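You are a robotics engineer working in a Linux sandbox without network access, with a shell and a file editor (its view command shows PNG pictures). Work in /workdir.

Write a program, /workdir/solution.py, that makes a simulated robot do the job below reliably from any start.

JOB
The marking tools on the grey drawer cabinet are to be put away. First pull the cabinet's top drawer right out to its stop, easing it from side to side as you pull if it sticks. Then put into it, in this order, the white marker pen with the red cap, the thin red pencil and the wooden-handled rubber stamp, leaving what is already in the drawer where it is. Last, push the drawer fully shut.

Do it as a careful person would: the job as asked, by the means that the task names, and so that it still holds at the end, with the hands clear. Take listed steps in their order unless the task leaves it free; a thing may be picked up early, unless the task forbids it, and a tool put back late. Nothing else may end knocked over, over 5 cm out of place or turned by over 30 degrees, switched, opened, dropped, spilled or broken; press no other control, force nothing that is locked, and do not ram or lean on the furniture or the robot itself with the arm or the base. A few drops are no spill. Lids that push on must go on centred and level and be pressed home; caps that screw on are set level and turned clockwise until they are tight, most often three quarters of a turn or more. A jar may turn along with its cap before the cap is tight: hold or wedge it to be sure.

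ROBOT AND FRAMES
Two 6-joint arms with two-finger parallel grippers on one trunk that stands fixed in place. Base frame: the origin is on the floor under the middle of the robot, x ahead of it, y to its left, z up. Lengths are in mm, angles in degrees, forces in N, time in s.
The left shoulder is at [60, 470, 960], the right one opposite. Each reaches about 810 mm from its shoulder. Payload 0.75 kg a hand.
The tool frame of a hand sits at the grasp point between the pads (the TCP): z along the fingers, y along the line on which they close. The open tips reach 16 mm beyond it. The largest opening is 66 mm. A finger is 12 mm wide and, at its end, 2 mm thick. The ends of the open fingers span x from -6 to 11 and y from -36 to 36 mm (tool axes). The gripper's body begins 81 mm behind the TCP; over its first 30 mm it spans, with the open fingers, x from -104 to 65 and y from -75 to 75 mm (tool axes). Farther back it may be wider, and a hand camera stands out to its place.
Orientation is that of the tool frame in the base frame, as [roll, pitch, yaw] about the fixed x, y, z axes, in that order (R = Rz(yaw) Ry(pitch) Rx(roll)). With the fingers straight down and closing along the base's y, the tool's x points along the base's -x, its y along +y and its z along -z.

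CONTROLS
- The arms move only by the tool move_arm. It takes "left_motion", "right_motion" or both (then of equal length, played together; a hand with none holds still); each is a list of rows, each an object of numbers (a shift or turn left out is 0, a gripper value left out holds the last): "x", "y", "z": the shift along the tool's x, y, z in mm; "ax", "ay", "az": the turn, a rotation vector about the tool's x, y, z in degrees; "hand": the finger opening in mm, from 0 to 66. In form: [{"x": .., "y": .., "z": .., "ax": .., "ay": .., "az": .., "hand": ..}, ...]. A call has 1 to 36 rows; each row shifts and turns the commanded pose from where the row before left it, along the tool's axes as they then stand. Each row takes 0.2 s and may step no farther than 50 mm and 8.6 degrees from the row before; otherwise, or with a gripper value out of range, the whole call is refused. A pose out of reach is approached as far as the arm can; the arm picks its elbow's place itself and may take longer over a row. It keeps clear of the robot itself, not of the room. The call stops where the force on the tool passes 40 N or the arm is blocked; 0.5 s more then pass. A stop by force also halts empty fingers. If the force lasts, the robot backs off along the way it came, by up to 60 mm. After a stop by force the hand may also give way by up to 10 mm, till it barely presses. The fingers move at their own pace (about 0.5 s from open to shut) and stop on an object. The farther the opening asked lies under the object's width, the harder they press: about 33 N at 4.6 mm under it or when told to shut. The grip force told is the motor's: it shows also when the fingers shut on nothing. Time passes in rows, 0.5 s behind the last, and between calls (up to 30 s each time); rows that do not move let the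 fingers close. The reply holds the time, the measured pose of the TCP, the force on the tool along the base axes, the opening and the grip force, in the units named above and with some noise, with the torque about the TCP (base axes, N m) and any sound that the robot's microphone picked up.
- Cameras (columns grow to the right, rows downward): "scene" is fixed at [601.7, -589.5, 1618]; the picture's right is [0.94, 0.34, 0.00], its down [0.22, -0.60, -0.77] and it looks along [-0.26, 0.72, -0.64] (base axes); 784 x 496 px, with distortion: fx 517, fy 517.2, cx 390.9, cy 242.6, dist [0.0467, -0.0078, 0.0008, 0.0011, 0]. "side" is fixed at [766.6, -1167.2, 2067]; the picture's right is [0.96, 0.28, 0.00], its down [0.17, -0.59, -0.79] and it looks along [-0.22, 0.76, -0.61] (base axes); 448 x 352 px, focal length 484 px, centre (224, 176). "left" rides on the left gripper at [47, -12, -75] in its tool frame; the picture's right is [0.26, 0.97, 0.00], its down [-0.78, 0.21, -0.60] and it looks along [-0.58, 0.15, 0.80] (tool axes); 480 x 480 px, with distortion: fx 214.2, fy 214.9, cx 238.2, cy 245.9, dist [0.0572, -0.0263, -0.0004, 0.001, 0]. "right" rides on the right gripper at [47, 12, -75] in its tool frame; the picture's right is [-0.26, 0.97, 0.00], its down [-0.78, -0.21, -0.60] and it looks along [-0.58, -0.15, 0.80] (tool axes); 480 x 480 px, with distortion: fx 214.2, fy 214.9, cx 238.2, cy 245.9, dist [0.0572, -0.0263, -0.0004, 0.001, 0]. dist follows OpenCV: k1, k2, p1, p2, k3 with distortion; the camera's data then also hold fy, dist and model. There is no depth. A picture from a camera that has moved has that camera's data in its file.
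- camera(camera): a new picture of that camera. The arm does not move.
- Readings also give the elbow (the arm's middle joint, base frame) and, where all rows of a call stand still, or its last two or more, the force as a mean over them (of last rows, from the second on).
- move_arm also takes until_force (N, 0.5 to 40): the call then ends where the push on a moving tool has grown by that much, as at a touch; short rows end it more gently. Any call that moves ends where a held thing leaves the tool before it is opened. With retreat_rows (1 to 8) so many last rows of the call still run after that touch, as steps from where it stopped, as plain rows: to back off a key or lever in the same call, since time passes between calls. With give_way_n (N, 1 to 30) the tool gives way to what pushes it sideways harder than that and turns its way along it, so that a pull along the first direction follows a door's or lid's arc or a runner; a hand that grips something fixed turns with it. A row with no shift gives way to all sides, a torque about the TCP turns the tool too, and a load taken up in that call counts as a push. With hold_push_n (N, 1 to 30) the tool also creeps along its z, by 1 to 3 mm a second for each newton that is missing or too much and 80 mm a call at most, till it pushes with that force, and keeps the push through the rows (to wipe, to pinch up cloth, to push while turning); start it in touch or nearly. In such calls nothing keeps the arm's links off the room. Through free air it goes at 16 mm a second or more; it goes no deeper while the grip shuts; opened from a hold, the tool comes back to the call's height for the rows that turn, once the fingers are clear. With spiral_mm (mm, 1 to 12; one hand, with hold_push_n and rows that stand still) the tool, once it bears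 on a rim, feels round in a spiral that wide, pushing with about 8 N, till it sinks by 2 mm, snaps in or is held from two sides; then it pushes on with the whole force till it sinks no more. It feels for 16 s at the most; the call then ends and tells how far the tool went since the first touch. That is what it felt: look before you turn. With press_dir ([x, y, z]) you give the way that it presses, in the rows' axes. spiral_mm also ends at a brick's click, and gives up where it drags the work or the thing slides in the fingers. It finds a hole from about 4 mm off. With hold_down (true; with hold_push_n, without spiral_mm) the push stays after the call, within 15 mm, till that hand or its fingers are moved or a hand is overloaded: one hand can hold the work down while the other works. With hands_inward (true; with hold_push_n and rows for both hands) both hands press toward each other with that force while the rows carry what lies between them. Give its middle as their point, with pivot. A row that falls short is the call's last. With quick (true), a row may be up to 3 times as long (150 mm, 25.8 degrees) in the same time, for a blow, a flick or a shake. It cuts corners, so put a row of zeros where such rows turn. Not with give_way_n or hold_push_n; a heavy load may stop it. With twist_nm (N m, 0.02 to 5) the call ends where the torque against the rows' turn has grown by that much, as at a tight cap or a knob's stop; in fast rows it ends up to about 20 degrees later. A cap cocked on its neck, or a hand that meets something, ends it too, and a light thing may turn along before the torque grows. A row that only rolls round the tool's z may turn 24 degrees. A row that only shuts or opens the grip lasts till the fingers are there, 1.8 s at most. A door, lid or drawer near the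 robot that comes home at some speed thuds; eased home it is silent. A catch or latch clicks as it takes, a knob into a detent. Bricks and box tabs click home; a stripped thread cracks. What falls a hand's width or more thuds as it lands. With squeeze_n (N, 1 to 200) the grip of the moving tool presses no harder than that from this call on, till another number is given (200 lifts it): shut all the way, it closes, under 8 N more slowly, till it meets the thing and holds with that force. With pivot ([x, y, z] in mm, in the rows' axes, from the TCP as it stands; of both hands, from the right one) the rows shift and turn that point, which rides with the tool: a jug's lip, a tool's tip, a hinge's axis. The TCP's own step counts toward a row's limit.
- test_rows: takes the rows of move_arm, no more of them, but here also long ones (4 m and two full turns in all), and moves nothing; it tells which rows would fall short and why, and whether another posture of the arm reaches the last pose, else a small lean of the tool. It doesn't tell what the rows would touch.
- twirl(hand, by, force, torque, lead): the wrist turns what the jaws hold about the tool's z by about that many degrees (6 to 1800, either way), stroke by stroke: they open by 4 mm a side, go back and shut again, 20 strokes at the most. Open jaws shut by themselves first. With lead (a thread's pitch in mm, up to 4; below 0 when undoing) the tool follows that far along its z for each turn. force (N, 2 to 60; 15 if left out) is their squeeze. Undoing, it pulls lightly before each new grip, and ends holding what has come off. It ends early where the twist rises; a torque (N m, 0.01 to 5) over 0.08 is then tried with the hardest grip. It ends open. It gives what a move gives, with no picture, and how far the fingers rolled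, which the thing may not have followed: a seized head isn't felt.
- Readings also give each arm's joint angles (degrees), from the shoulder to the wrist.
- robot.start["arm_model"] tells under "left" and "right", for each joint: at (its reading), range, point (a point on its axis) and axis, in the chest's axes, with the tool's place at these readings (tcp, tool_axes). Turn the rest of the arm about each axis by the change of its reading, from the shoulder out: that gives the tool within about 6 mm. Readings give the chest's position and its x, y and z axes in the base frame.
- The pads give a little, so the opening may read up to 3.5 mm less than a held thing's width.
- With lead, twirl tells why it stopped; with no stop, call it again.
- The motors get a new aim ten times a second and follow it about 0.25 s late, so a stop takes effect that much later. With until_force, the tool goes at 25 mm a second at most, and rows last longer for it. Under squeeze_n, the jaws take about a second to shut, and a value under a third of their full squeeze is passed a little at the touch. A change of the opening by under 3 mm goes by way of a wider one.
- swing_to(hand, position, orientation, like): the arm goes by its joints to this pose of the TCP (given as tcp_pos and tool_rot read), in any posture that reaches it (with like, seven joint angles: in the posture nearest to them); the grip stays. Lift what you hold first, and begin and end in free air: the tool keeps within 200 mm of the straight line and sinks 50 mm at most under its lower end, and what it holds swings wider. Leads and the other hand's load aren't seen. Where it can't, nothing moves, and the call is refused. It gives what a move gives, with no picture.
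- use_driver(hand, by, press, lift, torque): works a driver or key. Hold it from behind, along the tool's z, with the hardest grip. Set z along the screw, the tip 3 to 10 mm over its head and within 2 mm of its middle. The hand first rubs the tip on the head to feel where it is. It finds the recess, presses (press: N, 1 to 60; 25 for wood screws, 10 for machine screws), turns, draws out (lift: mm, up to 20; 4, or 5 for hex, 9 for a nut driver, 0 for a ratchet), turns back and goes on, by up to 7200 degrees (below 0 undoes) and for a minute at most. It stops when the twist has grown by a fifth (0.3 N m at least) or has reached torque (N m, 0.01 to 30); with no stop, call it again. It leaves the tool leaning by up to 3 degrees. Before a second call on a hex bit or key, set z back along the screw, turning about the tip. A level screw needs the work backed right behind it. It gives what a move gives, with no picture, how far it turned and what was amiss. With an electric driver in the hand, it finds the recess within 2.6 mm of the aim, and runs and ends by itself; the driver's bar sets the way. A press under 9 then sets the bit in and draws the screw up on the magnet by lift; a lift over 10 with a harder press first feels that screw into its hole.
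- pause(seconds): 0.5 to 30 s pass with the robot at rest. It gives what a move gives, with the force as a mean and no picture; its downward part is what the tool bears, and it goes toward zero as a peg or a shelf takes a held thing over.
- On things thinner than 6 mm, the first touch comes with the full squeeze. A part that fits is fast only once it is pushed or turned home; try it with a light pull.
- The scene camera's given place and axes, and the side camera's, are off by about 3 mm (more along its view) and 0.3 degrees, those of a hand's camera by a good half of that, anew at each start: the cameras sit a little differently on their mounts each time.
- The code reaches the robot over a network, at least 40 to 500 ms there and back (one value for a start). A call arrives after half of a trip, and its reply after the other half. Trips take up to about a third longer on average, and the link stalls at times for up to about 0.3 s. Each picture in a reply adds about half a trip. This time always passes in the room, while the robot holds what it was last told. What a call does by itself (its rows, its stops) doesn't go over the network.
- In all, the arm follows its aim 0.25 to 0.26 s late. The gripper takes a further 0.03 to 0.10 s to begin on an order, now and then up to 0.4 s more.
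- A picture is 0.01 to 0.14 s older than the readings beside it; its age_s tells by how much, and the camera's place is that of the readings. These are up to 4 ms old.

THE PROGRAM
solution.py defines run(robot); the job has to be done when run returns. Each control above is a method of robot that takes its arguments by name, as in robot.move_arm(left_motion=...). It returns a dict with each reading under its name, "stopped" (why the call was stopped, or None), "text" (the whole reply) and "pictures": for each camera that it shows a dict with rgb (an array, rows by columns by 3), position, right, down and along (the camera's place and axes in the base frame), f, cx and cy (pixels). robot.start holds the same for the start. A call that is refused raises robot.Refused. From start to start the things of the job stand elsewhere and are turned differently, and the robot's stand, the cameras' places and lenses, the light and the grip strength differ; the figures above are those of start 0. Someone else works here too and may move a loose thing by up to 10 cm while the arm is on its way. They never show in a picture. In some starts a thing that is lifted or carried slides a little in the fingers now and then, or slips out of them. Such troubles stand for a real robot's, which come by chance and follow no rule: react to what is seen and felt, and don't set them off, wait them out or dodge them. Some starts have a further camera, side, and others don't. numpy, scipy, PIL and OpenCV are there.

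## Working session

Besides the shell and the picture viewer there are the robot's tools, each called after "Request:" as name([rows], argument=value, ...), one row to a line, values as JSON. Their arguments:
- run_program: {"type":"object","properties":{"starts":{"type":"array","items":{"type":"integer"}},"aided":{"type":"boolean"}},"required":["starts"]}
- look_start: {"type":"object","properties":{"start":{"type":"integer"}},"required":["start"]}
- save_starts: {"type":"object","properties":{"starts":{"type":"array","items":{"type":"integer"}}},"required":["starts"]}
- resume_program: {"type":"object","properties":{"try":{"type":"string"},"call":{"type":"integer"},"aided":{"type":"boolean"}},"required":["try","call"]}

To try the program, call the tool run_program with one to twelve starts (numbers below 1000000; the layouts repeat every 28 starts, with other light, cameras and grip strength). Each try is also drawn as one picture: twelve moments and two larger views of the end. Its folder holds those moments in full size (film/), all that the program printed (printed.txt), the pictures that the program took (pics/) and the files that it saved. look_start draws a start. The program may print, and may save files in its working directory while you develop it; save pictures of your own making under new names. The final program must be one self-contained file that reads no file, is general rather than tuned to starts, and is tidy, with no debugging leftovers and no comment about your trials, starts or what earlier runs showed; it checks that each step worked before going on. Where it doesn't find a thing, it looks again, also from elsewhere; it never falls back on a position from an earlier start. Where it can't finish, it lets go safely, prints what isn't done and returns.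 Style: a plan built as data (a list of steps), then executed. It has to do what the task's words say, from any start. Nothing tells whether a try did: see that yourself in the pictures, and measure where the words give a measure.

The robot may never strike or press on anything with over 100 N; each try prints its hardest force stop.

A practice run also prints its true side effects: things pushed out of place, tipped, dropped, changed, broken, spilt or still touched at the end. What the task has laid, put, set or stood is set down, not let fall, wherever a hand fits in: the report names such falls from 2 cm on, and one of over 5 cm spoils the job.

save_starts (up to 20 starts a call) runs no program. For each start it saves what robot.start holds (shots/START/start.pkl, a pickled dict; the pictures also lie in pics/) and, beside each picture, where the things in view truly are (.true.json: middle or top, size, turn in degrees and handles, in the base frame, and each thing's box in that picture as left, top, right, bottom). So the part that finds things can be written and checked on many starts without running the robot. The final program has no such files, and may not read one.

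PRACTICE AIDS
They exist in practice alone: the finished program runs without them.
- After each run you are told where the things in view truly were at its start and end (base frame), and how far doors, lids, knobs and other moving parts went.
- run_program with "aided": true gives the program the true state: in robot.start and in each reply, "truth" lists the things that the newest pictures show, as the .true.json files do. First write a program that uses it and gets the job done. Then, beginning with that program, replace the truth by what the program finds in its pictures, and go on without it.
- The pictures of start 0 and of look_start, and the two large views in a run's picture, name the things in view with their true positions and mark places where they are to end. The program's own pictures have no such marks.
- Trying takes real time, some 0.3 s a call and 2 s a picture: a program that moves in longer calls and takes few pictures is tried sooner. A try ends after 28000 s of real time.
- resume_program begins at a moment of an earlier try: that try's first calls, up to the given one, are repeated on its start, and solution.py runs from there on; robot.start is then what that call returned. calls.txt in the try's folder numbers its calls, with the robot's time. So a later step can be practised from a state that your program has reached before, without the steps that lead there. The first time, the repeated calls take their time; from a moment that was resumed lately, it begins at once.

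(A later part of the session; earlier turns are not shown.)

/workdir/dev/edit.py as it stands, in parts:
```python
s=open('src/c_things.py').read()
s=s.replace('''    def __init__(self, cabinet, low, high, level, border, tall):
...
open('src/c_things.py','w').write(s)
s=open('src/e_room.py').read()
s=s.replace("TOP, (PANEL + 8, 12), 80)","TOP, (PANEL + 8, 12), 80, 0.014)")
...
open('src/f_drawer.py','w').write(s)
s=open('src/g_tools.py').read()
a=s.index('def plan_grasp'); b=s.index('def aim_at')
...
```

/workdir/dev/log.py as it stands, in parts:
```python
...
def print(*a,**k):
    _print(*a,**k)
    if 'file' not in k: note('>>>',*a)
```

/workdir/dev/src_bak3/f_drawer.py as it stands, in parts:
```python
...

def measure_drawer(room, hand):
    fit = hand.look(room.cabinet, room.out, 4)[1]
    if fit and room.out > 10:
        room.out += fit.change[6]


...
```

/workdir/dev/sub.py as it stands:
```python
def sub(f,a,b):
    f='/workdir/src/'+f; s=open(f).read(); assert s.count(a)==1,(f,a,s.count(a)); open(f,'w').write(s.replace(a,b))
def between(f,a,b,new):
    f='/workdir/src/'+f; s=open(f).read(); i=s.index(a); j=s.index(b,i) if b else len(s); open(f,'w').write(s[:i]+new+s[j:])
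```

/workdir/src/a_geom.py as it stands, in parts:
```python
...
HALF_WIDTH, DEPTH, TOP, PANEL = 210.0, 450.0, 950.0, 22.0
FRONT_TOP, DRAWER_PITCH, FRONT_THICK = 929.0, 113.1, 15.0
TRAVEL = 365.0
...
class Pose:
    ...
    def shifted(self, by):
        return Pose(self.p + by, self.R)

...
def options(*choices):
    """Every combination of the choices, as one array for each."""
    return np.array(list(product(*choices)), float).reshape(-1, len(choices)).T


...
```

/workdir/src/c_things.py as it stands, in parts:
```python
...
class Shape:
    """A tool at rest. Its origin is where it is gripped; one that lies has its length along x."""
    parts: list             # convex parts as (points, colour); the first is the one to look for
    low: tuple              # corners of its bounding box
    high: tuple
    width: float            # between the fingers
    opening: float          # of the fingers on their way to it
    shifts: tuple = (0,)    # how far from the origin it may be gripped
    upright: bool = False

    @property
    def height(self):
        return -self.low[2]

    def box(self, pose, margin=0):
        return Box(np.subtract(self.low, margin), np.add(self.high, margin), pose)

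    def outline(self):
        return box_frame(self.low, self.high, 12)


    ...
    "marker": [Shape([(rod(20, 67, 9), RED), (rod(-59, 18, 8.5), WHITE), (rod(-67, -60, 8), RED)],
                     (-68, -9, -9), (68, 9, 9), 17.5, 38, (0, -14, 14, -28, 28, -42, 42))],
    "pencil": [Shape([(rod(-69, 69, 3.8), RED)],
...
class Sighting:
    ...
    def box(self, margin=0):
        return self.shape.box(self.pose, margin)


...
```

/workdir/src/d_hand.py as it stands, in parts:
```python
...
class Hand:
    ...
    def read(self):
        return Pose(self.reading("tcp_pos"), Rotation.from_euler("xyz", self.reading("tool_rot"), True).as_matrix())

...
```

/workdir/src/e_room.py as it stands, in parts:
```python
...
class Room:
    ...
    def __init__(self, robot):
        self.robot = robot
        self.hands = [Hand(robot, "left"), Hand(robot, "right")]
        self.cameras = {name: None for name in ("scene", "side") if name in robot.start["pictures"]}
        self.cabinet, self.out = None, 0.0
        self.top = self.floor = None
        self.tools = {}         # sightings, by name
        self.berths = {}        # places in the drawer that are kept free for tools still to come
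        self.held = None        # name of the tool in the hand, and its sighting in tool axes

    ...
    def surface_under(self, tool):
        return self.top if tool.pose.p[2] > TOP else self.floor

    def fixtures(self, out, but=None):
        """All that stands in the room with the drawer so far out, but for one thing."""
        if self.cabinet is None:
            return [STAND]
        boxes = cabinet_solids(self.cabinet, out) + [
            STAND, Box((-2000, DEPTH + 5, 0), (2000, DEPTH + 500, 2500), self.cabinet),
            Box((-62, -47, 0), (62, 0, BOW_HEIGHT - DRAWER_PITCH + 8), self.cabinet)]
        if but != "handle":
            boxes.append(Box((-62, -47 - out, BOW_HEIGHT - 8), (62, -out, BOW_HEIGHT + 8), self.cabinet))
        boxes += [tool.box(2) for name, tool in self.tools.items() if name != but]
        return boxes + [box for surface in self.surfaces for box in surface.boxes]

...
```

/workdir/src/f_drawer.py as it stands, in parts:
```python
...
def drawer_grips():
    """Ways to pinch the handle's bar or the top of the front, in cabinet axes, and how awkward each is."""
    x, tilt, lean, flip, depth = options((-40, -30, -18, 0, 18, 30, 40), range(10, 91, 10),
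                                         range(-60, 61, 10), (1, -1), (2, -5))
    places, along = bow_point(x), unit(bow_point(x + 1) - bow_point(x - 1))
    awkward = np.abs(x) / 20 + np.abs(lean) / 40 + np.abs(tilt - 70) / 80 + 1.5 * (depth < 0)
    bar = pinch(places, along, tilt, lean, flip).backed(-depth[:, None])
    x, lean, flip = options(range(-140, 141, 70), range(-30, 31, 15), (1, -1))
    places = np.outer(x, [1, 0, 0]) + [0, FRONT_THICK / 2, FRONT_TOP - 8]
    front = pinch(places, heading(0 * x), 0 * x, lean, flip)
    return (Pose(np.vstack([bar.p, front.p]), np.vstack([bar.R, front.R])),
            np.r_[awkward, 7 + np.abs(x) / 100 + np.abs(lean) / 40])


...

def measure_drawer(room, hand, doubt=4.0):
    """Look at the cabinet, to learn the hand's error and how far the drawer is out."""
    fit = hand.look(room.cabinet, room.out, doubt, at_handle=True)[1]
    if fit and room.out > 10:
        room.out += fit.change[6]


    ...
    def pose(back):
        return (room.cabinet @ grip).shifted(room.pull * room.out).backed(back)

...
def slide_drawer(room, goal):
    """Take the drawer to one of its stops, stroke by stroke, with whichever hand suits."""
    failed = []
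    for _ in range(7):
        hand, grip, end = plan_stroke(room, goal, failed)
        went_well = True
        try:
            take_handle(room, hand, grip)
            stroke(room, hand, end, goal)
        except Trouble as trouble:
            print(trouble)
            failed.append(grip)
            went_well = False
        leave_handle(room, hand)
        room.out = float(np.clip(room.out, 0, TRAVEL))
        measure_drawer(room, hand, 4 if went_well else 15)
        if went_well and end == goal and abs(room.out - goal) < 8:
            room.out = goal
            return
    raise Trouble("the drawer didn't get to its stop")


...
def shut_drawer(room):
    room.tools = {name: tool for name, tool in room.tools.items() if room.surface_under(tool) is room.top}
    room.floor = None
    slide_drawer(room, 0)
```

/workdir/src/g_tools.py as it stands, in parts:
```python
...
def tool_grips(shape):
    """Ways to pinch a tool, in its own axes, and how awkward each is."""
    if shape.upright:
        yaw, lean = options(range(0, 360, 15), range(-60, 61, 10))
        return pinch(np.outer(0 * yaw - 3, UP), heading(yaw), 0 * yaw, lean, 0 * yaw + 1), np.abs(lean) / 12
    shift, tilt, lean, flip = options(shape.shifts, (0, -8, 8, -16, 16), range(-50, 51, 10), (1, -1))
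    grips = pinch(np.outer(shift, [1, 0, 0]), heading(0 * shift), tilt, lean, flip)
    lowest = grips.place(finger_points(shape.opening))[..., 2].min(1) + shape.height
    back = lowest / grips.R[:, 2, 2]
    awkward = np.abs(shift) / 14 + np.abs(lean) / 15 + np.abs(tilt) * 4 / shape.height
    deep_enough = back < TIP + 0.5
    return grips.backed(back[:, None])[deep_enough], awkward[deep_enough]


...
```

```bash
cd /workdir; sed -n 1,60p src/a_geom.py; grep -n "FRONT_THICK\|INSIDE_DEPTH" src/*.py | cut -c1-160; ls runs | tail; cat dev/br.sh; cat dev/t24.py
```

```text
"""Put the marker, the pencil and the stamp away in the top drawer of the grey cabinet.

The cabinet's edges are the common reference: the fixed cameras find the cabinet, and each hand
camera measures against those edges how far its hand truly is from the arm's readings.
Lengths are in mm, angles in degrees. Cabinet axes: x to the right along its front, y from its
front to its back, z up from the floor.
"""
import re
from contextlib import suppress
from dataclasses import dataclass, replace
from itertools import product

import cv2
import numpy as np
from scipy import ndimage, optimize
from scipy.sparse import csgraph
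from scipy.spatial.transform import Rotation

# ---------------------------------------------------------------- the cabinet and the tools

HALF_WIDTH, DEPTH, TOP, PANEL = 210.0, 450.0, 950.0, 22.0
FRONT_TOP, DRAWER_PITCH, FRONT_THICK = 929.0, 113.1, 15.0
TRAVEL = 365.0
FLOOR, RIM, INSIDE_HALF, INSIDE_DEPTH = 828.0, 900.0, 170.0, 392.0
BOW_HEIGHT, BOW_HALF, BOW_OUT = 874.0, 56.0, 41.5

UP = np.array([0.0, 0.0, 1.0])


class Trouble(Exception):
    """A step could not be done."""


class NoRoom(Trouble):
    """No way was found to grip a tool or to set it down."""


class Lost(Trouble):
    """A tool showed in none of the views."""


# ---------------------------------------------------------------- geometry

def unit(v):
    v = np.asarray(v, float)
    return v / np.linalg.norm(v, axis=-1, keepdims=True)


def dot(a, b):
    return (a * b).sum(-1)


def turn(vector):
    """Rotation matrices for rotation vectors."""
    return Rotation.from_rotvec(np.asarray(vector, float), degrees=True).as_matrix()


def turn_vector(R):
    return Rotation.from_matrix(R).as_rotvec(degrees=True)

src/a_geom.py:22:FRONT_TOP, DRAWER_PITCH, FRONT_THICK = 929.0, 113.1, 15.0
src/a_geom.py:24:FLOOR, RIM, INSIDE_HALF, INSIDE_DEPTH = 828.0, 900.0, 170.0, 392.0
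src/b_view.py:89:    w, near, far = INSIDE_HALF, FRONT_THICK - out, FRONT_THICK + INSIDE_DEPTH - out
src/b_view.py:106:    low, far = FRONT_TOP - DRAWER_PITCH + 1, FRONT_THICK + INSIDE_DEPTH
src/b_view.py:109:             Box((-x, 0, low), (x, FRONT_THICK, FRONT_TOP - 2), drawer),
src/f_drawer.py:16:    places = np.outer(x, [1, 0, 0]) + [0, FRONT_THICK / 2, FRONT_TOP - 8]
src/f_drawer.py:156:    near, far = FRONT_THICK - TRAVEL, FRONT_THICK + INSIDE_DEPTH - TRAVEL
023_start39
023_start45
023_start53
023_start65
024_start39
025_start30
027_start30
027_start39
027_start45
027_start65
#!/bin/bash
# brief: br.sh RUN...
for r in "$@"; do echo "== $r"; python3 - /workdir/runs/$r/log.txt <<'PY'
import sys,re
L=open(sys.argv[1]).read().split('\n'); out=[]; looks=0; t='0'
sq=lambda s:re.sub(r'\[ ','[',re.sub(r' \]',']',re.sub(r' +',' ',s.strip())))
for l in L:
    s=sq(l)
    m=re.match(r'([\d.]+) ([lr]) (\S+) n(\d+)',s)
    if m: t=m[1]
    if s.startswith('look'): looks+=1
    if s.startswith('>>>') and 'done:' not in s: out.append('\n'+t+' '+s)
    elif s.startswith('>>>'): out.append(f' |{t}s L{looks}\n')
    elif s.startswith('stroke'): out.append(' stroke '+s.split()[1][0]+' '+s.split()[-2])
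    elif s.startswith('grasp'): out.append(re.sub(r'\[.*?\] ','',s,1).replace('grasp ',''))
    elif s.startswith('place'): out.append(' '+s.split(']')[0]+']')
    elif s.startswith('touch'): out.append(' T'+s.split()[-1][:-1])
    elif m:
        if 'pick_up/set_opening' in s or 'take_handle/set_opening' in s: out.append(' w'+re.search(r' w ([\d.]+)',s)[1])
        x=re.search(r' dr \S+ (.+)',s)
        if x and x[1] not in('heard: click',): out.append(f' <{t} {m[3].split("/")[0]} '+re.sub(r' \(the readings.*','',x[1]).replace('the force on the tool passed its limit at','F')[:90]+'>')
print(''.join(out).rstrip())
PY
done
exec(open('/workdir/dev/fake.py').read())
import traceback
room=toolroom(0); h=room.picker
def tr(f):
    try: r=f(); print('ok')
    except Trouble as t: print('Trouble',t)
    except Exception: traceback.print_exc(limit=-2)
keep=room.floor.clutter.copy(); room.floor.clutter[:]=0; tr(lambda:plan_grasp(room,h,'marker')); room.floor.clutter=keep
t=room.tools['marker']; P=t.pose; t.pose=P.shifted([900,0,0]); tr(lambda:plan_grasp(room,h,'marker')); t.pose=P
tr(lambda:room.vantage(h,room.top.cells[4::16,4::16].reshape(-1,3)+[2000,0,0],[]))
room.cabinet=room.cabinet.shifted([900,0,0]); tr(lambda:plan_stroke(room,0))
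```

```bash
cd /workdir; dev/br.sh 027_start45 027_start65 2>/dev/null; grep -n "^ *stroke" runs/027_start45/log.txt; cat dev/fake.py | head -60; cat dev/t23.py
```

```text
== 027_start45
 |0s L0
 stroke l 70.65 w8.0 stroke l 365.0 w0.0
62.1 >>> the fingers missed the handle stroke l 365.0 w16.0 <103.6 slide_drawer stopped in row 2 (left hand): F 40 N> <106.2 slide_drawer stopped in row 2 (left hand): F 40 N> |113.9s L9
 |131.5s L11
stamp [0. 0. -1.] gap 36.0 slack 26.87 awk 0.0 60.04pencil [0. 0. -1.] gap 18.89 slack 29.83 awk 0.0 58.08 |131.5s L11
marker [-0.1 0.2 -1.] gap 15.47 slack 22.53 awk 4.22 55.94 T0.3 w15.5 place [26. -94. 837.] T-0.6 |176.5s L16
pencil [0. 0. -1.] gap 18.89 slack 29.72 awk 0.0 59.15 T-0.5 w6.3 place [-4. -204. 832.] T-0.2 |221.7s L21
stamp [0. 0. -1.] gap 36.0 slack 26.62 awk 0.0 61.27 w24.1 place [-84. -144. 890.] T-5.2 |261.9s L26
 stroke l 82.42 w16.0 stroke l 0.0 w8.2 |332.6s L32
== 027_start65
 |0s L0
 stroke l 47.1 w12.1 stroke r 365.0 w11.0 |98.2s L6
 |123.4s L8
stamp [0.5 0.4 -0.8] gap 36.0 slack 24.68 awk 3.33 56.93pencil [-0.4 -0.3 -0.9] gap 16.84 slack 8.4 awk 5.21 45.63 |123.4s L8
marker [-0. -0.6 -0.8] gap 17.19 slack 24.61 awk 4.67 38.64 T2.4 w19.0 place [26. -74. 837.] <156.5 go stopped in row 1 (left hand): the held thing left the tool; the commanded pose is now the >
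156.5 >>> the left arm was stopped on its way
157.4 >>> the marker slipped from the fingersmarker [0. -0.6 -0.8] gap 17.2 slack 30.51 awk 3.67 36.47 T2.2 w15.6 place [26. -74. 837.] T-0.9 |199.9s L15
pencil [-0.1 -0.2 -1.] gap 16.35 slack 25.01 awk 12.81 26.51 T2.5 w5.3 place [-54. -124. 832.] T2. |238.9s L20
stamp [-0.2 -0.5 -0.9] gap 35.32 slack 19.68 awk 2.5 52.02 w24.1 place [-94. -164. 890.] T-1.7 |277.8s L25
 stroke r 35.32 w11.3 stroke l 0.0 w11.2 |355.6s L31
11:stroke left [  0.7 -39.7 873.4] [ 0.3  0.9 -0.3] 70.65 0.71
36:stroke left [-70.    7.5 921. ] [ 0.5 -0.  -0.9] 365.0 9.84
55:stroke left [-140.     7.5  921. ] [ 0.3 -0.  -1. ] 365.0 9.48
244:stroke left [-70.    7.5 921. ] [ 0.5 -0.  -0.9] 82.42 0.31
272:stroke left [  0.7 -39.9 873.1] [ 0.3  0.8 -0.5] 0.0 20.16
exec(open('/workdir/dev/common.py').read())
def note(*a):
    if VERB: print(*[round(float(x),2) if isinstance(x,(float,np.floating)) else x for x in a])
VERB=True
def note_move(*a): pass
def note_look(*a): pass
def note_cabinet(*a): pass
class Fake:
    def __init__(s,n):
        s.start=start(n); s.P={k:rpose(s.start,k) for k in LK}; s.d=dict(s.start); s.rows=0; s.trace=[]
    def move_arm(s,left_motion=None,right_motion=None,**k):
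        side='left' if left_motion else 'right'
        for r in left_motion or right_motion:
            p=np.array([r['x'],r['y'],r['z']]); a=np.array([r['ax'],r['ay'],r['az']])
            assert np.linalg.norm(p)<=50 and np.linalg.norm(a)<=8.6,(p,a)
            s.P[side]=s.P[side]@Pose(p,turn(a)); s.rows+=1; s.trace.append(s.P[side].p)
        s.d=dict(s.d); s.d[side+'_tcp_pos']=s.P[side].p; s.d[side+'_tool_rot']=Rotation.from_matrix(s.P[side].R).as_euler('xyz',True); s.d[side+'_gripper_width']=max(r['hand'],8)
        return s.d
STICTION=STICTION*0+1e-6
Hand.look=lambda s,*a,**k:(None,None)
def tbox(t,m=5): h=np.array(t['size'])/2+m; return Box(-h,h,Pose(np.array(t['centre']),turn(UP*t['yaw'])))
def fakeroom(n):
    room=Room(Fake(n)); room.cabinet=true_cab(n); room.on_top=[tbox(t) for k,t in truth(n).items() if k in TN.values() or 'tape' in k]; return room
def note_found(*a): pass
def note_scan(*a): pass
Fake.Refused=RuntimeError
Fake.swing_to=lambda s,**k:s.d
def toolroom(n,rng=None):
    room=Room(Fake(n)); C=room.cabinet=true_cab(n); T=truth(n); room.out=TRAVEL
    room.top=Surface(C,TOP,(-HALF_WIDTH,0),(HALF_WIDTH,DEPTH),[(30,12)]*2,80,.014); room.top.boxes=[tbox(t,8) for k,t in T.items() if 'tape' in k]
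    f=room.floor=Surface(C,FLOOR,(-INSIDE_HALF,-350),(INSIDE_HALF,42),[(6,6),(6,48)],45,.028)
    M=list(pickle.load(open('/workdir/dev/clutter.pkl','rb')).values())[1:]; f.clutter=M[n%len(M)].copy(); f.box_clutter()
    for k,tn in TN.items():
        t=T[tn]; sh=SHAPES[k][0]; room.tools[k]=Sighting(sh,Pose(np.array([*t['centre'][:2],TOP+sh.height]),turn(UP*t['yaw'])),1,1)
    return room
# offline: whole placing sequence, optional random moves.  t23.py seed n...
exec(open('/workdir/dev/fake.py').read())
VERB=False; seed=int(sys.argv[1]); rng=np.random.default_rng(seed); ims=[]
M=[]
for run in ('014_start9','014_start37','014_start6','014_start3','014_start4','014_start5','013_start2','013_start25','013_start17'):
    raw=[e for e in pickle.load(open(f'/workdir/runs/{run}/log.pkl','rb')) if len(e.get('clutter',[]))==2]; M.append(raw[3]['clutter'][1].astype(float))
for n in map(int,sys.argv[2:]):
    room=toolroom(n); f=room.floor; f.clutter=M[rng.integers(len(M))].copy(); f.box_clutter(); h=room.picker; t0=time.time()
    for x in room.hands: x.readings=dict(x.readings); x.readings[x.side+'_tcp_pos']=x.rest.p; x.readings[x.side+'_tool_rot']=Rotation.from_matrix(x.rest.R).as_euler('xyz',True)
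    keep_places(room,'stamp','pencil'); s=f'{n} berths {len(room.berths)}'
    for name in SHAPES:
        room.berths.pop(name,None)
        if seed:
            for _ in range(50):
                t=room.tools[name]; P=Pose(t.pose.p+heading(rng.uniform(0,360))*rng.uniform(40,100),turn(UP*rng.uniform(-30,30))@t.pose.R); o=P.place(t.shape.outline())
                if room.top.holds(o).all() and clearance(o,[x.box() for k,x in room.tools.items() if k!=name]+room.top.boxes)>12 and np.linalg.norm(P.p-h.arm.shoulder)<600: t.pose=P; break
        while True:
            try:
                g,b=plan_grasp(room,h,name); pl=b.pose@(g.inverse()@room.tools[name].pose).inverse(); room.tools[name]=b
                s+=f' | {name} sl {h.arm.slack(g):.0f} {h.arm.slack(pl):.0f} gap {f.spare(b.pose.place(b.shape.outline()),[x for k,x in room.tools.items() if k!=name]).min():.0f} lean {np.degrees(np.arccos(min(1,-g.R[2,2]))):.0f}'; break
            except NoRoom:
                s+=' NOROOM'
                if not room.berths: s+=' FAIL'; break
                room.berths.popitem()
    print(s,f'{time.time()-t0:.0f}s',flush=True)
```

```bash
cd /workdir; cp -r src dev/src_bak5; python3 - <<'E'
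exec(open('dev/sub.py').read())
sub('a_geom.py','929.0, 113.1, 15.0','929.0, 113.1, 16.5')
sub('a_geom.py','170.0, 392.0','170.0, 390.5')
sub('e_room.py','''        self.cabinet, self.out = None, 0.0
''','''        self.cabinet = None
        self.out, self.out_doubt = 0.0, 1.0     # how far the top drawer is out, and how well that is known
''')
sub('e_room.py','''        boxes += [tool.box(2) for name, tool in self.tools.items() if name != but]
''','''        slid = self.pull * (out - TRAVEL)       # tools in the drawer ride with it
        boxes += [tool.shape.box(tool.pose.shifted(slid * (tool.pose.p[2] < TOP)), 2)
                  for name, tool in self.tools.items() if name != but]
''')
sub('f_drawer.py','''    room.tools = {name: tool for name, tool in room.tools.items() if room.surface_under(tool) is room.top}
''','')
sub('f_drawer.py','''    x, lean, flip = options(range(-140, 141, 70), range(-30, 31, 15), (1, -1))
    places = np.outer(x, [1, 0, 0]) + [0, FRONT_THICK / 2, FRONT_TOP - 8]
''','''    x, lean, flip, depth = options(range(-140, 141, 70), range(-30, 31, 15), (1, -1), (16, 8))
    places = np.column_stack([x, 0 * x + FRONT_THICK / 2, FRONT_TOP - depth])
''')
sub('f_drawer.py','np.r_[awkward, 7 + np.abs(x) / 100 + np.abs(lean) / 40])','np.r_[awkward, 9 - depth / 8 + np.abs(x) / 100 + np.abs(lean) / 40])')
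sub('f_drawer.py','''def measure_drawer(room, hand, doubt=4.0):''','''def measure_drawer(room, hand):''')
sub('f_drawer.py','''room.out, doubt, at_handle=True)[1]
    if fit and room.out > 10:
        room.out += fit.change[6]
''','''room.out, room.out_doubt, at_handle=True)[1]
    if fit and room.out > 10:
        room.out += fit.change[6]
        room.out_doubt = min(2 * np.sqrt(fit.doubt[6, 6]), room.out_doubt)
''')
sub('f_drawer.py','''        room.out = float(np.clip(room.out, 0, TRAVEL))
        measure_drawer(room, hand, 4 if went_well else 15)
''','''        room.out, room.out_doubt = float(np.clip(room.out, 0, TRAVEL)), 4.0 if went_well else 15.0
        measure_drawer(room, hand)
''')
sub('f_drawer.py','''            room.out = goal
''','''            room.out, room.out_doubt = goal, 1.0
''')
sub('c_things.py','''    upright: bool = False
''','''    upright: bool = False
    clip: float = np.inf    # beyond this, a clip makes the grip unsure
''')
sub('c_things.py','(0, -14, 14, -28, 28, -42, 42))]','(0, -14, 14, -28, 28, -42, 42), clip=20)]')
sub('g_tools.py','np.abs(tilt) * 4 / shape.height','np.abs(tilt) * 4 / shape.height + 10 * (shift > shape.clip)')
E
python dev/build.py dev; grep -n "def options" -A4 src/a_geom.py; grep -h "^ *look" runs/027_start45/log.txt | head -12; (python dev/t23.py 0 9 11 6 17 2 25 37 2>&1 | tail -8)
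```

```text
1857 lines
144:def options(*choices):
145-    """Every combination of the choices, as one array for each."""
146-    return np.array(list(product(*choices)), float).reshape(-1, len(choices)).T
147-
148-
 look3 l err [0. 0. 0. 0. 0. 0.] chg [-8.3 -1.2 -5.1 -3.   0.9  2.   0. ] sd [1.9 1.4 0.5 0.2 0.2 0.3 4. ] 175 0.63 0.0
 look4 l err [-11.1  -4.   -5.1  -3.    0.9   2. ] chg [ 0.9  2.7 -0.2  0.2 -0.2 -0.1  0. ] sd [1.6 1.2 0.4 0.2 0.2 0.3 4. ] 163 0.61 0.0
 look5 l err [-12.2  -3.4  -5.2  -2.8   0.7   1.9] chg [ 1.1  0.8 -3.9 -0.1  0.3 -0.8  1.4] sd [1.4 1.3 0.5 0.2 0.1 0.3 0.9] 272 0.8 0.84
 look6 l err [-8.5 -0.9 -8.6 -2.6  1.   1. ] chg [-11.1  -4.9 -16.9  -0.9   0.5   0.5  -6.8] sd [2.6 1.9 2.7 0.8 0.9 0.1 1.1] 158 0.93 0.96
 look7 l err [-11.1  -4.9 -16.9  -0.9   0.5   0.5] chg [-5.8  0.4 -4.7  0.4  0.3  0.3 -4.7] sd [1.4 1.1 1.2 0.8 0.8 0.1 0.7] 154 0.77 0.9
 look8 l err [-16.7  -4.5 -21.3  -0.4   0.8   0.7] chg [ 0.9 -2.1 -4.1 -0.2 -0.1 -0.3  0.5] sd [1.6 1.4 1.8 0.7 0.8 0.1 0.7] 141 0.78 0.93
 look9 l err [-15.7  -6.6 -25.3  -0.6   0.7   0.5] chg [ 7.1  6.8  0.6 -1.1 -1.8 -0.3  2.1] sd [0.7 1.8 2.4 0.7 0.3 0.1 1. ] 152 0.62 0.73
 look10 l err [ -6.2   1.3 -20.8  -1.5  -1.2   0.1] chg [-1.5  3.2  0.9  0.5 -0.6  0.3 -1. ] sd [0.5 1.  1.1 0.6 0.5 0.1 0.7] 137 0.53 0.78
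 look11 l err [ -7.6   4.5 -19.7  -1.   -1.8   0.4] chg [-5.9 -5.6  2.5 -2.1  0.3 -0.7  2. ] sd [1.4 1.3 1.2 0.2 0.1 0.1 1.7] 170 0.79 0.82
 look14 l err [-8.1 -4.3 -3.2 -2.4 -0.2 -0.5] chg [-4.5 -1.  -3.2 -1.2 -1.1 -0.8  0. ] sd [1.2 1.8 0.9 0.3 0.2 0.1 1. ] 170 0.69 0.7
 look15 l err [-8.3 -3.  -4.7 -2.3 -1.2 -1. ] chg [-0.4 -1.5  1.6 -0.7  0.4 -0.2  0.2] sd [1.3 0.8 0.6 0.2 0.2 0.1 0.7] 261 0.79 0.76
 look16 l err [-7.4 -4.  -2.3 -2.6 -0.6 -1.1] chg [-1.7 -0.4 -0.   0.2 -1.5  0.3  0. ] sd [2.7 2.2 2.4 0.4 0.4 0.3 1. ] 115 0.72 0.88
25 berths 2 | marker sl 25 27 gap 18 lean 20 | pencil sl 17 30 gap 16 lean 0 | stamp sl 47 28 gap 14 lean 10 11s
Traceback (most recent call last):
  File "/workdir/dev/t23.py", line 8, in <module>
    room=toolroom(n); f=room.floor; f.clutter=M[rng.integers(len(M))].copy(); f.box_clutter(); h=room.picker; t0=time.time()
  File "<string>", line 29, in toolroom
  File "<string>", line 10, in __init__
  File "<string>", line 4, in start
FileNotFoundError: [Errno 2] No such file or directory: '/workdir/shots/37/start.pkl'
```

```bash
cd /workdir; (python dev/t23.py 0 9 11 6 17 2>&1 | tail -8) & (python dev/t23.py 1 9 11 2 3 2>&1 | tail -8); wait; cat dev/t16.py | head -20
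```

```text
9 berths 2 | marker sl 26 16 gap 12 lean 20 | pencil sl 26 21 gap 21 lean 30 | stamp sl 45 18 gap 10 lean 40 9s
11 berths 2 | marker sl 24 25 gap 22 lean 20 | pencil sl 39 25 gap 9 lean 20 | stamp sl 48 37 gap 17 lean 10 7s
6 berths 2 | marker sl 51 26 gap 11 lean 30 | pencil sl 35 21 gap 14 lean 30 | stamp sl 51 32 gap 14 lean 20 7s
17 berths 2 | marker sl 32 42 gap 14 lean 13 | pencil sl 33 36 gap 14 lean 10 | stamp sl 39 26 gap 14 lean 0 8s
9 berths 2 | marker sl 41 18 gap 26 lean 40 | pencil sl 53 24 gap 8 lean 10 | stamp sl 51 27 gap 18 lean 40 9s
11 berths 2 | marker sl 20 22 gap 12 lean 30 | pencil sl 32 23 gap 9 lean 20 | stamp sl 39 27 gap 15 lean 20 7s
2 berths 2 | marker sl 48 28 gap 28 lean 20 | pencil sl 47 29 gap 18 lean 0 | stamp sl 35 28 gap 18 lean 10 10s
3 berths 2 | marker sl 27 20 gap 16 lean 40 | pencil sl 49 30 gap 16 lean 0 | stamp sl 45 33 gap 17 lean 10 9s
exec(open('/workdir/dev/fake.py').read())
VERB=False; rng=np.random.default_rng(0); M=[]
for run in ('014_start9','014_start37','014_start6','014_start3','014_start4','014_start5','013_start2','013_start25','013_start17'):
    raw=[e for e in pickle.load(open(f'/workdir/runs/{run}/log.pkl','rb')) if len(e.get('clutter',[]))==2]; M.append(raw[3]['clutter'][1].astype(float))
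for n in map(int,sys.argv[1:]):
    room=toolroom(n); h=room.picker; t=time.time(); f=room.floor; f.clutter=M[n%len(M)].copy(); f.box_clutter(); room.park(); keep_places(room,'stamp','pencil'); s=str(n)
    for name in SHAPES:
        room.berths.pop(name,None)
        try:
            while True:
                try: g=plan_grasp(room,h,name)[0]; break
                except NoRoom: room.berths.popitem(); s+=' NOROOM'
            tool=room.tools[name]; h.opening=tool.shape.opening; k0=len(room.robot.trace)
            room.go(h,raised(g,HOVER)); k0=len(room.robot.trace)-k0; h.line(g); room.tools.pop(name); tool.pose=g.inverse()@tool.pose; room.held=(name,tool); h.load=tool.pose.place(tool.shape.outline())
            h.line(raised(g,30)); P=plan_place(room,h,name,tool,f,resting_places(room,name,tool.shape,f),h.angles)[0]; k=len(room.robot.trace); room.go(h,lifted(P,f))
            tr=room.cabinet.local(np.array(room.robot.trace[k:])); h.line(P)
            tool.pose=P@tool.pose; room.tools[name]=tool; room.held=None; h.load=np.zeros((0,3)); h.line(lifted(P,f))
            edge=np.where(tr[:,1]>0,210,170)-np.abs(tr[:,0])
            s+=f' | {name} rows {k0} {len(tr)} high {tr[:,2].max()-g.p[2]:.0f} edge {edge.min():.0f}'
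        except Trouble as e: s+=f' | {name} TROUBLE {e}'
```

Request:
run_program(starts=[45,73,93])

```text
start 45: the program ran to its end; ended at 331 s after 166 calls; force stops 2, the hardest at 40 N; side effects: none; picture: runs/028_start45/film.png
truly, at the start (base frame, mm): top decal cabinet drawer middle [341.0, 861.0, 855.0], slid to 0.0 (shut 0.0, open 365.0); marker pen middle [373.0, 882.0, 959.0], turned 146.0 degrees; pencil middle [124.0, 932.0, 954.0], turned -158.0 degrees; rubber stamp middle [272.0, 793.0, 988.0], turned -105.0 degrees
truly, at the end (base frame, mm): top decal cabinet drawer middle [342.0, 860.0, 855.0], slid to 0.5 (shut 0.0, open 365.0); marker pen middle [262.0, 995.0, 837.0], turned 91.0 degrees; pencil middle [234.0, 887.0, 832.0], turned -164.0 degrees; rubber stamp middle [206.0, 837.0, 867.0], turned 14.0 degrees
truly, parts that move: top decal cabinet drawer slides from 0 (shut) to 365 (open) mm: 0 at the start, 0 to 365 on the way, 0.5 at the end; second decal cabinet drawer slides from 0 (shut) to 365 (open) mm: 0 at the start, 0 to 0 on the way, 0 at the end; third decal cabinet drawer slides from 0 (shut) to 365 (open) mm: 0 at the start, 0 to 0 on the way, 0 at the end; fourth decal cabinet drawer slides from 0 (shut) to 365 (open) mm: 0 at the start, 0 to 0 on the way, 0 at the end
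done: find the cabinet
done: pull the top drawer out to its stop
done: look at the top and into the drawer
done: share out the room in the drawer
done: put the marker pen into the drawer
done: put the pencil into the drawer
done: put the rubber stamp into the drawer
done: push the drawer shut

start 73: the program ran to its end; ended at 324 s after 168 calls; force stops 0; side effects: none; picture: runs/028_start73/film.png
truly, at the start (base frame, mm): top decal cabinet drawer middle [341.0, 861.0, 855.0], slid to 0.0 (shut 0.0, open 365.0); marker pen middle [373.0, 882.0, 959.0], turned 146.0 degrees; pencil middle [124.0, 932.0, 954.0], turned -158.0 degrees; rubber stamp middle [272.0, 793.0, 988.0], turned -105.0 degrees
truly, at the end (base frame, mm): top decal cabinet drawer middle [341.0, 861.0, 855.0], slid to 0.1 (shut 0.0, open 365.0); marker pen middle [182.0, 902.0, 837.0], turned -165.0 degrees; pencil middle [273.0, 970.0, 832.0], turned 106.0 degrees; rubber stamp middle [212.0, 859.0, 867.0], turned -167.0 degrees
truly, parts that move: top decal cabinet drawer slides from 0 (shut) to 365 (open) mm: 0 at the start, 0 to 365 on the way, 0.1 at the end; second decal cabinet drawer slides from 0 (shut) to 365 (open) mm: 0 at the start, 0 to 0 on the way, 0 at the end; third decal cabinet drawer slides from 0 (shut) to 365 (open) mm: 0 at the start, 0 to 0 on the way, 0 at the end; fourth decal cabinet drawer slides from 0 (shut) to 365 (open) mm: 0 at the start, 0 to 0 on the way, 0 at the end
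done: find the cabinet
done: pull the top drawer out to its stop
done: look at the top and into the drawer
done: share out the room in the drawer
done: put the marker pen into the drawer
done: put the pencil into the drawer
done: put the rubber stamp into the drawer
done: push the drawer shut

start 93: the program ran to its end; ended at 411 s after 183 calls; force stops 0; side effects: none; picture: runs/028_start93/film.png
truly, at the start (base frame, mm): top decal cabinet drawer middle [600.0, 317.0, 855.0], slid to 0.0 (shut 0.0, open 365.0); marker pen middle [551.0, 283.0, 959.0], turned 90.0 degrees; pencil middle [444.0, 331.0, 954.0], turned 38.0 degrees; rubber stamp middle [443.0, 232.0, 988.0], turned -34.0 degrees; measuring jug middle [410.0, -760.0, 952.0], turned -130.0 degrees; wad of backing paper middle [121.0, -722.0, 898.0], turned -90.0 degrees
truly, at the end (base frame, mm): top decal cabinet drawer middle [600.0, 317.0, 855.0], slid to 0.2 (shut 0.0, open 365.0); marker pen middle [552.0, 402.0, 837.0], turned 150.0 degrees; pencil middle [553.0, 467.0, 832.0], turned 136.0 degrees; rubber stamp middle [480.0, 378.0, 867.0], turned 166.0 degrees; measuring jug middle [410.0, -760.0, 952.0], turned -130.0 degrees; wad of backing paper middle [121.0, -722.0, 898.0], turned -90.0 degrees; large rubber squeegee middle [524.0, 328.0, 831.0], turned -70.0 degrees
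truly, parts that move: top decal cabinet drawer slides from 0 (shut) to 365 (open) mm: 0 at the start, 0 to 365 on the way, 0.2 at the end; second decal cabinet drawer slides from 0 (shut) to 365 (open) mm: 0 at the start, 0 to 0 on the way, 0 at the end; third decal cabinet drawer slides from 0 (shut) to 365 (open) mm: 0 at the start, 0 to 0 on the way, 0 at the end; fourth decal cabinet drawer slides from 0 (shut) to 365 (open) mm: 0 at the start, 0 to 0 on the way, 0 at the end
done: find the cabinet
done: pull the top drawer out to its stop
done: look at the top and into the drawer
done: share out the room in the drawer
no way to grip the marker and set it down
no way to grip the marker and set it down
done: put the marker pen into the drawer
done: put the pencil into the drawer
done: put the rubber stamp into the drawer
done: push the drawer shut
```

```bash
cd /workdir; dev/br.sh 028_start45 028_start73 028_start93 2>/dev/null; ls runs | grep -E "start(9|37|65|93)$"
```

```text
== 028_start45
 |0s L0
 stroke l 70.65 w8.2 stroke l 365.0 w20.4 <91.3 slide_drawer stopped in row 2 (left hand): F 40 N> <92.6 slide_drawer stopped in row 2 (left hand): F 40 N> |100.2s L6
 |119.8s L8
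stamp [0. 0. -1.] gap 36.0 slack 26.7 awk 0.0 60.35pencil [0. 0. -1.] gap 19.32 slack 29.66 awk 0.0 58.14 |119.8s L8
marker [-0.1 0.2 -1.] gap 15.36 slack 21.99 awk 4.22 55.82 T0. w15.5 place [36. -82.5 837.] T-1.3 |165.6s L13
pencil [0. 0. -1.] gap 19.32 slack 29.2 awk 0.0 59.49 T0.6 w6.3 place [-64. -132.5 832.] T-3.2 |211.6s L18
stamp [-0.3 0.2 -0.9] gap 35.4 slack 20.61 awk 1.67 61.38 w24.1 place [-114. -152.5 890.] T-5.3 |256.5s L23
 stroke l 105.97 w19.9 stroke l 0.0 w8.6 |325.0s L29
== 028_start73
 |34.9s L1
 stroke l 94.19 w8.7 stroke l 365.0 w16.4 |106.4s L7
 |127.4s L10
stamp [-0.2 0. -1.] gap 36.0 slack 18.61 awk 0.83 60.66pencil [0. 0. -1.] gap 36.0 slack 29.49 awk 0.0 57.42 |127.4s L10
marker [-0.2 0.3 -0.9] gap 29.96 slack 18.5 awk 4.89 53.86 T2.3 w15.5 place [-84. -92.5 837.] T-1.5 |172.7s L15
pencil [-0.2 -0.1 -1.] gap 36.0 slack 21.47 awk 0.67 59.15 T0.1 w5.3 place [26. -102.5 832.] T3. |214.7s L20
stamp [0. 0. -1.] gap 36.0 slack 25.71 awk 0.0 61.18 w24.2 place [-94. -142.5 890.] T-3.2 |252.0s L25
 stroke l 94.19 w19.8 stroke l 0.0 w8.7 |317.7s L31
== 028_start93
 |0s L0
 stroke l 35.32 w11.8 stroke r 365.0 w9.6 |125.7s L6
 |152.1s L8
stamp [0.5 0.4 -0.8] gap 36.0 slack 23.63 awk 3.33 56.74 |152.1s L8

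152.1 >>> no way to grip the marker and set it down
157.3 >>> no way to grip the marker and set it downmarker [-0. -0.5 -0.9] gap 25.48 slack 18.71 awk 2.0 48.73 T3.5 w15.5 place [-44. -142.5 837.] T1.4 |241.1s L17
pencil [-0.3 -0.2 -0.9] gap 36.0 slack 12.01 awk 1.33 31.63 T4. w5.9 place [-44. -82.5 832.] T-2.6 |282.6s L22
stamp [0.4 0.5 -0.8] gap 36.0 slack 11.64 awk 3.33 40.67 w28.1 place [-114. -162.5 890.] T9.4 |320.1s L27
 stroke r 35.32 w9.2 stroke l 0.0 w11.1 |403.1s L33
008_start9
010_start9
013_start9
014_start37
014_start9
015_start9
020_start9
021_start9
023_start65
027_start65
028_start93
```

View /workdir/runs/028_start93/film.png

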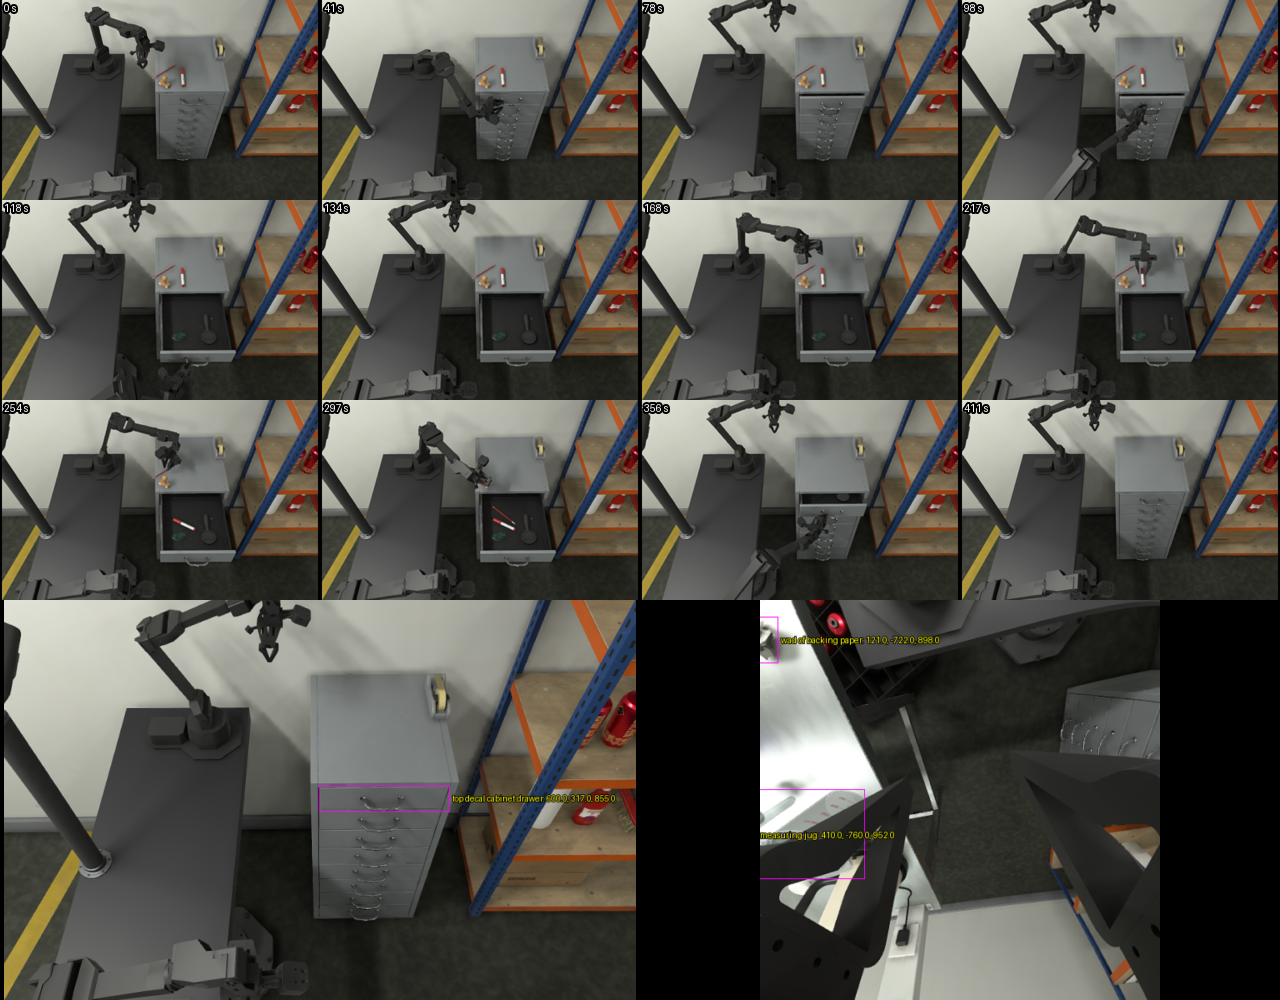

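```bash
cd /workdir; sed -n 175,276p src/c_things.py; python3 - <<'E'
import pickle,numpy as np,cv2
L=pickle.load(open('/workdir/runs/028_start93/log.pkl','rb'))
raw=[e for e in L if len(e.get('clutter',[]))==2]
print(len(raw), raw[0].keys())
ims=[cv2.resize((np.clip(e['clutter'][1].astype(float),-2,2)*60+128).astype(np.uint8)[::-1],None,fx=1,fy=1,interpolation=0) for e in raw[:12]]
ims=[np.pad(i,3,constant_values=255) for i in ims]
print(ims[0].shape, [ (float(e['clutter'][1].min()),float(e['clutter'][1].max())) for e in raw[:3]])
cv2.imwrite('/workdir/dev/a.png',np.vstack([np.hstack(ims[:6]),np.hstack(ims[6:12])]))
E
```

```text
    places = places[np.unique(np.rint(places / 3), axis=0, return_index=True)[1]]
    if len(places) < 3:
        return []
    places = places[::len(places) // 700 + 1]
    R = turn(np.outer(np.arange(0, 360, 3.0), UP))
    tries = Pose(places[:, None] - R @ anchor, np.broadcast_to(R, (len(places), *R.shape)))
    score = np.zeros(tries.p.shape[:2])
    soft = [cv2.GaussianBlur(e, (0, 0), 0.8) for e in evidence]
    for point, own, weight in zip(points, colours, weights):
        score += weight * view.sample(soft[own], view.project(tries.p + R @ point))
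    score[~surface.holds(tries.p, 8)] = -np.inf
    found = []
    for _ in range(2):
        best = np.unravel_index(np.argmax(score), score.shape)
        if score[best] < 0.15 * weights.sum():
            break
        first = tries[best]
        score[(np.linalg.norm(tries.p - first.p, axis=-1) < 15) & (R[:, :, 0] @ first.R[:, 0] > 0.8)] = -np.inf
        found.append(fit_shape(view, evidence, shape, first))
    return found


class Surface:
    """The cabinet's top or the drawer's floor: where it has shown bare, and where other things lie on it."""
    CELL = 2.0

    def __init__(self, cabinet, level, low, high, borders, tall, shading):
        self.frame, self.level = cabinet.shifted(UP * level), level
        self.tall, self.shading = tall, shading     # height allowed for clutter; edge strength allowed for shadows
        self.low, self.high, self.corner = np.array(low), np.array(high), np.add(low, borders[0])
        x, y = np.meshgrid(*[np.arange(a, b, self.CELL) for a, b in zip(self.corner, self.high - borders[1])])
        self.cells = self.frame.place(np.dstack([x, y, 0 * x + 1]))
        self.clutter = np.zeros(x.shape)        # above zero: taken; below: bare; zero: not seen yet
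        self.boxes = [Box((*low, 0), (*high, tall), self.frame)]

    def holds(self, points, margin=0):
        flat = self.frame.local(points)[..., :2]
        return ((flat > self.low - margin) & (flat < self.high + margin)).all(-1)

    def visible(self, view, solids):
        mask = view.warp(view.seen, self.cells) > 0
        for solid in solids:
            mask &= ~solid.hides(view.pose.p, self.cells)
        return cv2.erode(mask.astype(np.uint8), np.ones((7, 7), np.uint8)) > 0

    def grey(self, view, visible):
        return np.median(view.warp(colour_features(view.rgb), self.cells)[visible], axis=0)

    def update(self, view, visible, tools):
        """Mark as taken what shows edges or colour and isn't one of the tools."""
        hidden = np.zeros_like(view.seen)
        for tool in tools:
            hull = cv2.convexHull(np.vstack(silhouettes(view, tool.shape, tool.pose)))
            cv2.fillConvexPoly(hidden, hull.astype(np.int32), 1)
        explained = cv2.dilate(view.warp(hidden, self.cells), np.ones((13, 13), np.uint8)) > 0
        self.clutter[explained & visible] = np.minimum(self.clutter, -0.01)[explained & visible]
        visible = visible & ~explained
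        if visible.sum() < 500:
            return
        weight = visible.astype(np.float32)

        def blur(image, sigma):
            return cv2.GaussianBlur(image * weight, (0, 0), sigma) / (cv2.GaussianBlur(weight, (0, 0), sigma) + 1e-4)

        a, b, light = np.moveaxis(view.warp(colour_features(view.rgb), self.cells) - self.grey(view, visible), 2, 0)
        edges = np.sqrt(blur((blur(light, 0.9) - blur(light, 2.2)) ** 2, 1.5))
        rough = edges > self.shading + 2.4 * np.percentile(edges[visible], 25)
        rough |= np.hypot(blur(a, 1.5), blur(b, 1.5)) > 0.12
        sharpness = view.lens[0, 0] * (view.pose.p[2] - self.level) / dot(*[self.cells - view.pose.p] * 2)
        trust = np.clip(sharpness / 0.45, 0.1, 1) ** 2
        taken = self.patches(rough & visible)
        self.clutter[visible] += np.where(taken, 1.2 - 0.4 * self.clutter, trust * (-1 - 0.4 * self.clutter))[visible]

    def patches(self, mask):
        """The mask without its specks and slivers, and with its gaps and holes filled."""
        mask = ndimage.binary_opening(mask, np.ones((4, 4)))
        labels = ndimage.label(mask)[0]
        mask = mask & (np.bincount(labels.ravel())[labels] * self.CELL ** 2 > 300)
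        return ndimage.binary_fill_holes(mask | ndimage.binary_closing(mask, np.ones((11, 11))))

    @property
    def unseen(self):
        return (self.clutter == 0).mean()

    def box_clutter(self):
        taken, self.boxes = self.patches(self.clutter > 0), []
        for first in range(0, len(taken), 16):
            for rows, columns in ndimage.find_objects(ndimage.label(taken[first:first + 16])[0]):
                low = self.corner + self.CELL * np.array([columns.start, first + rows.start])
                high = self.corner + self.CELL * np.array([columns.stop, first + rows.stop])
                self.boxes.append(Box((*low, 0), (*high, self.tall), self.frame))

    def spare(self, points, tools):
        """How far each point lies, seen from above, from the tools and from all that hasn't shown bare."""
        def cell(places):
            return (self.frame.local(places)[..., :2] - self.corner) / self.CELL + 1

        bare = np.pad((self.clutter != 0) & ~self.patches(self.clutter > 0), 1).astype(np.uint8)
        for tool in tools:
            if tool.pose.p[2] < self.level + 80:
                outline = tool.pose.place(block(np.subtract(tool.shape.low, 6), np.add(tool.shape.high, 6)))
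                cv2.fillConvexPoly(bare, cv2.convexHull(np.rint(cell(outline)).astype(np.int32)), 0)
17 dict_keys(['tag', 'view', 'pose', 'truth', 'out', 'cab', 'tools', 'clutter'])
(175, 170) [(-0.8359375, 1.2001953125), (-1.267578125, 1.919921875), (-1.306640625, 2.3515625)]
```

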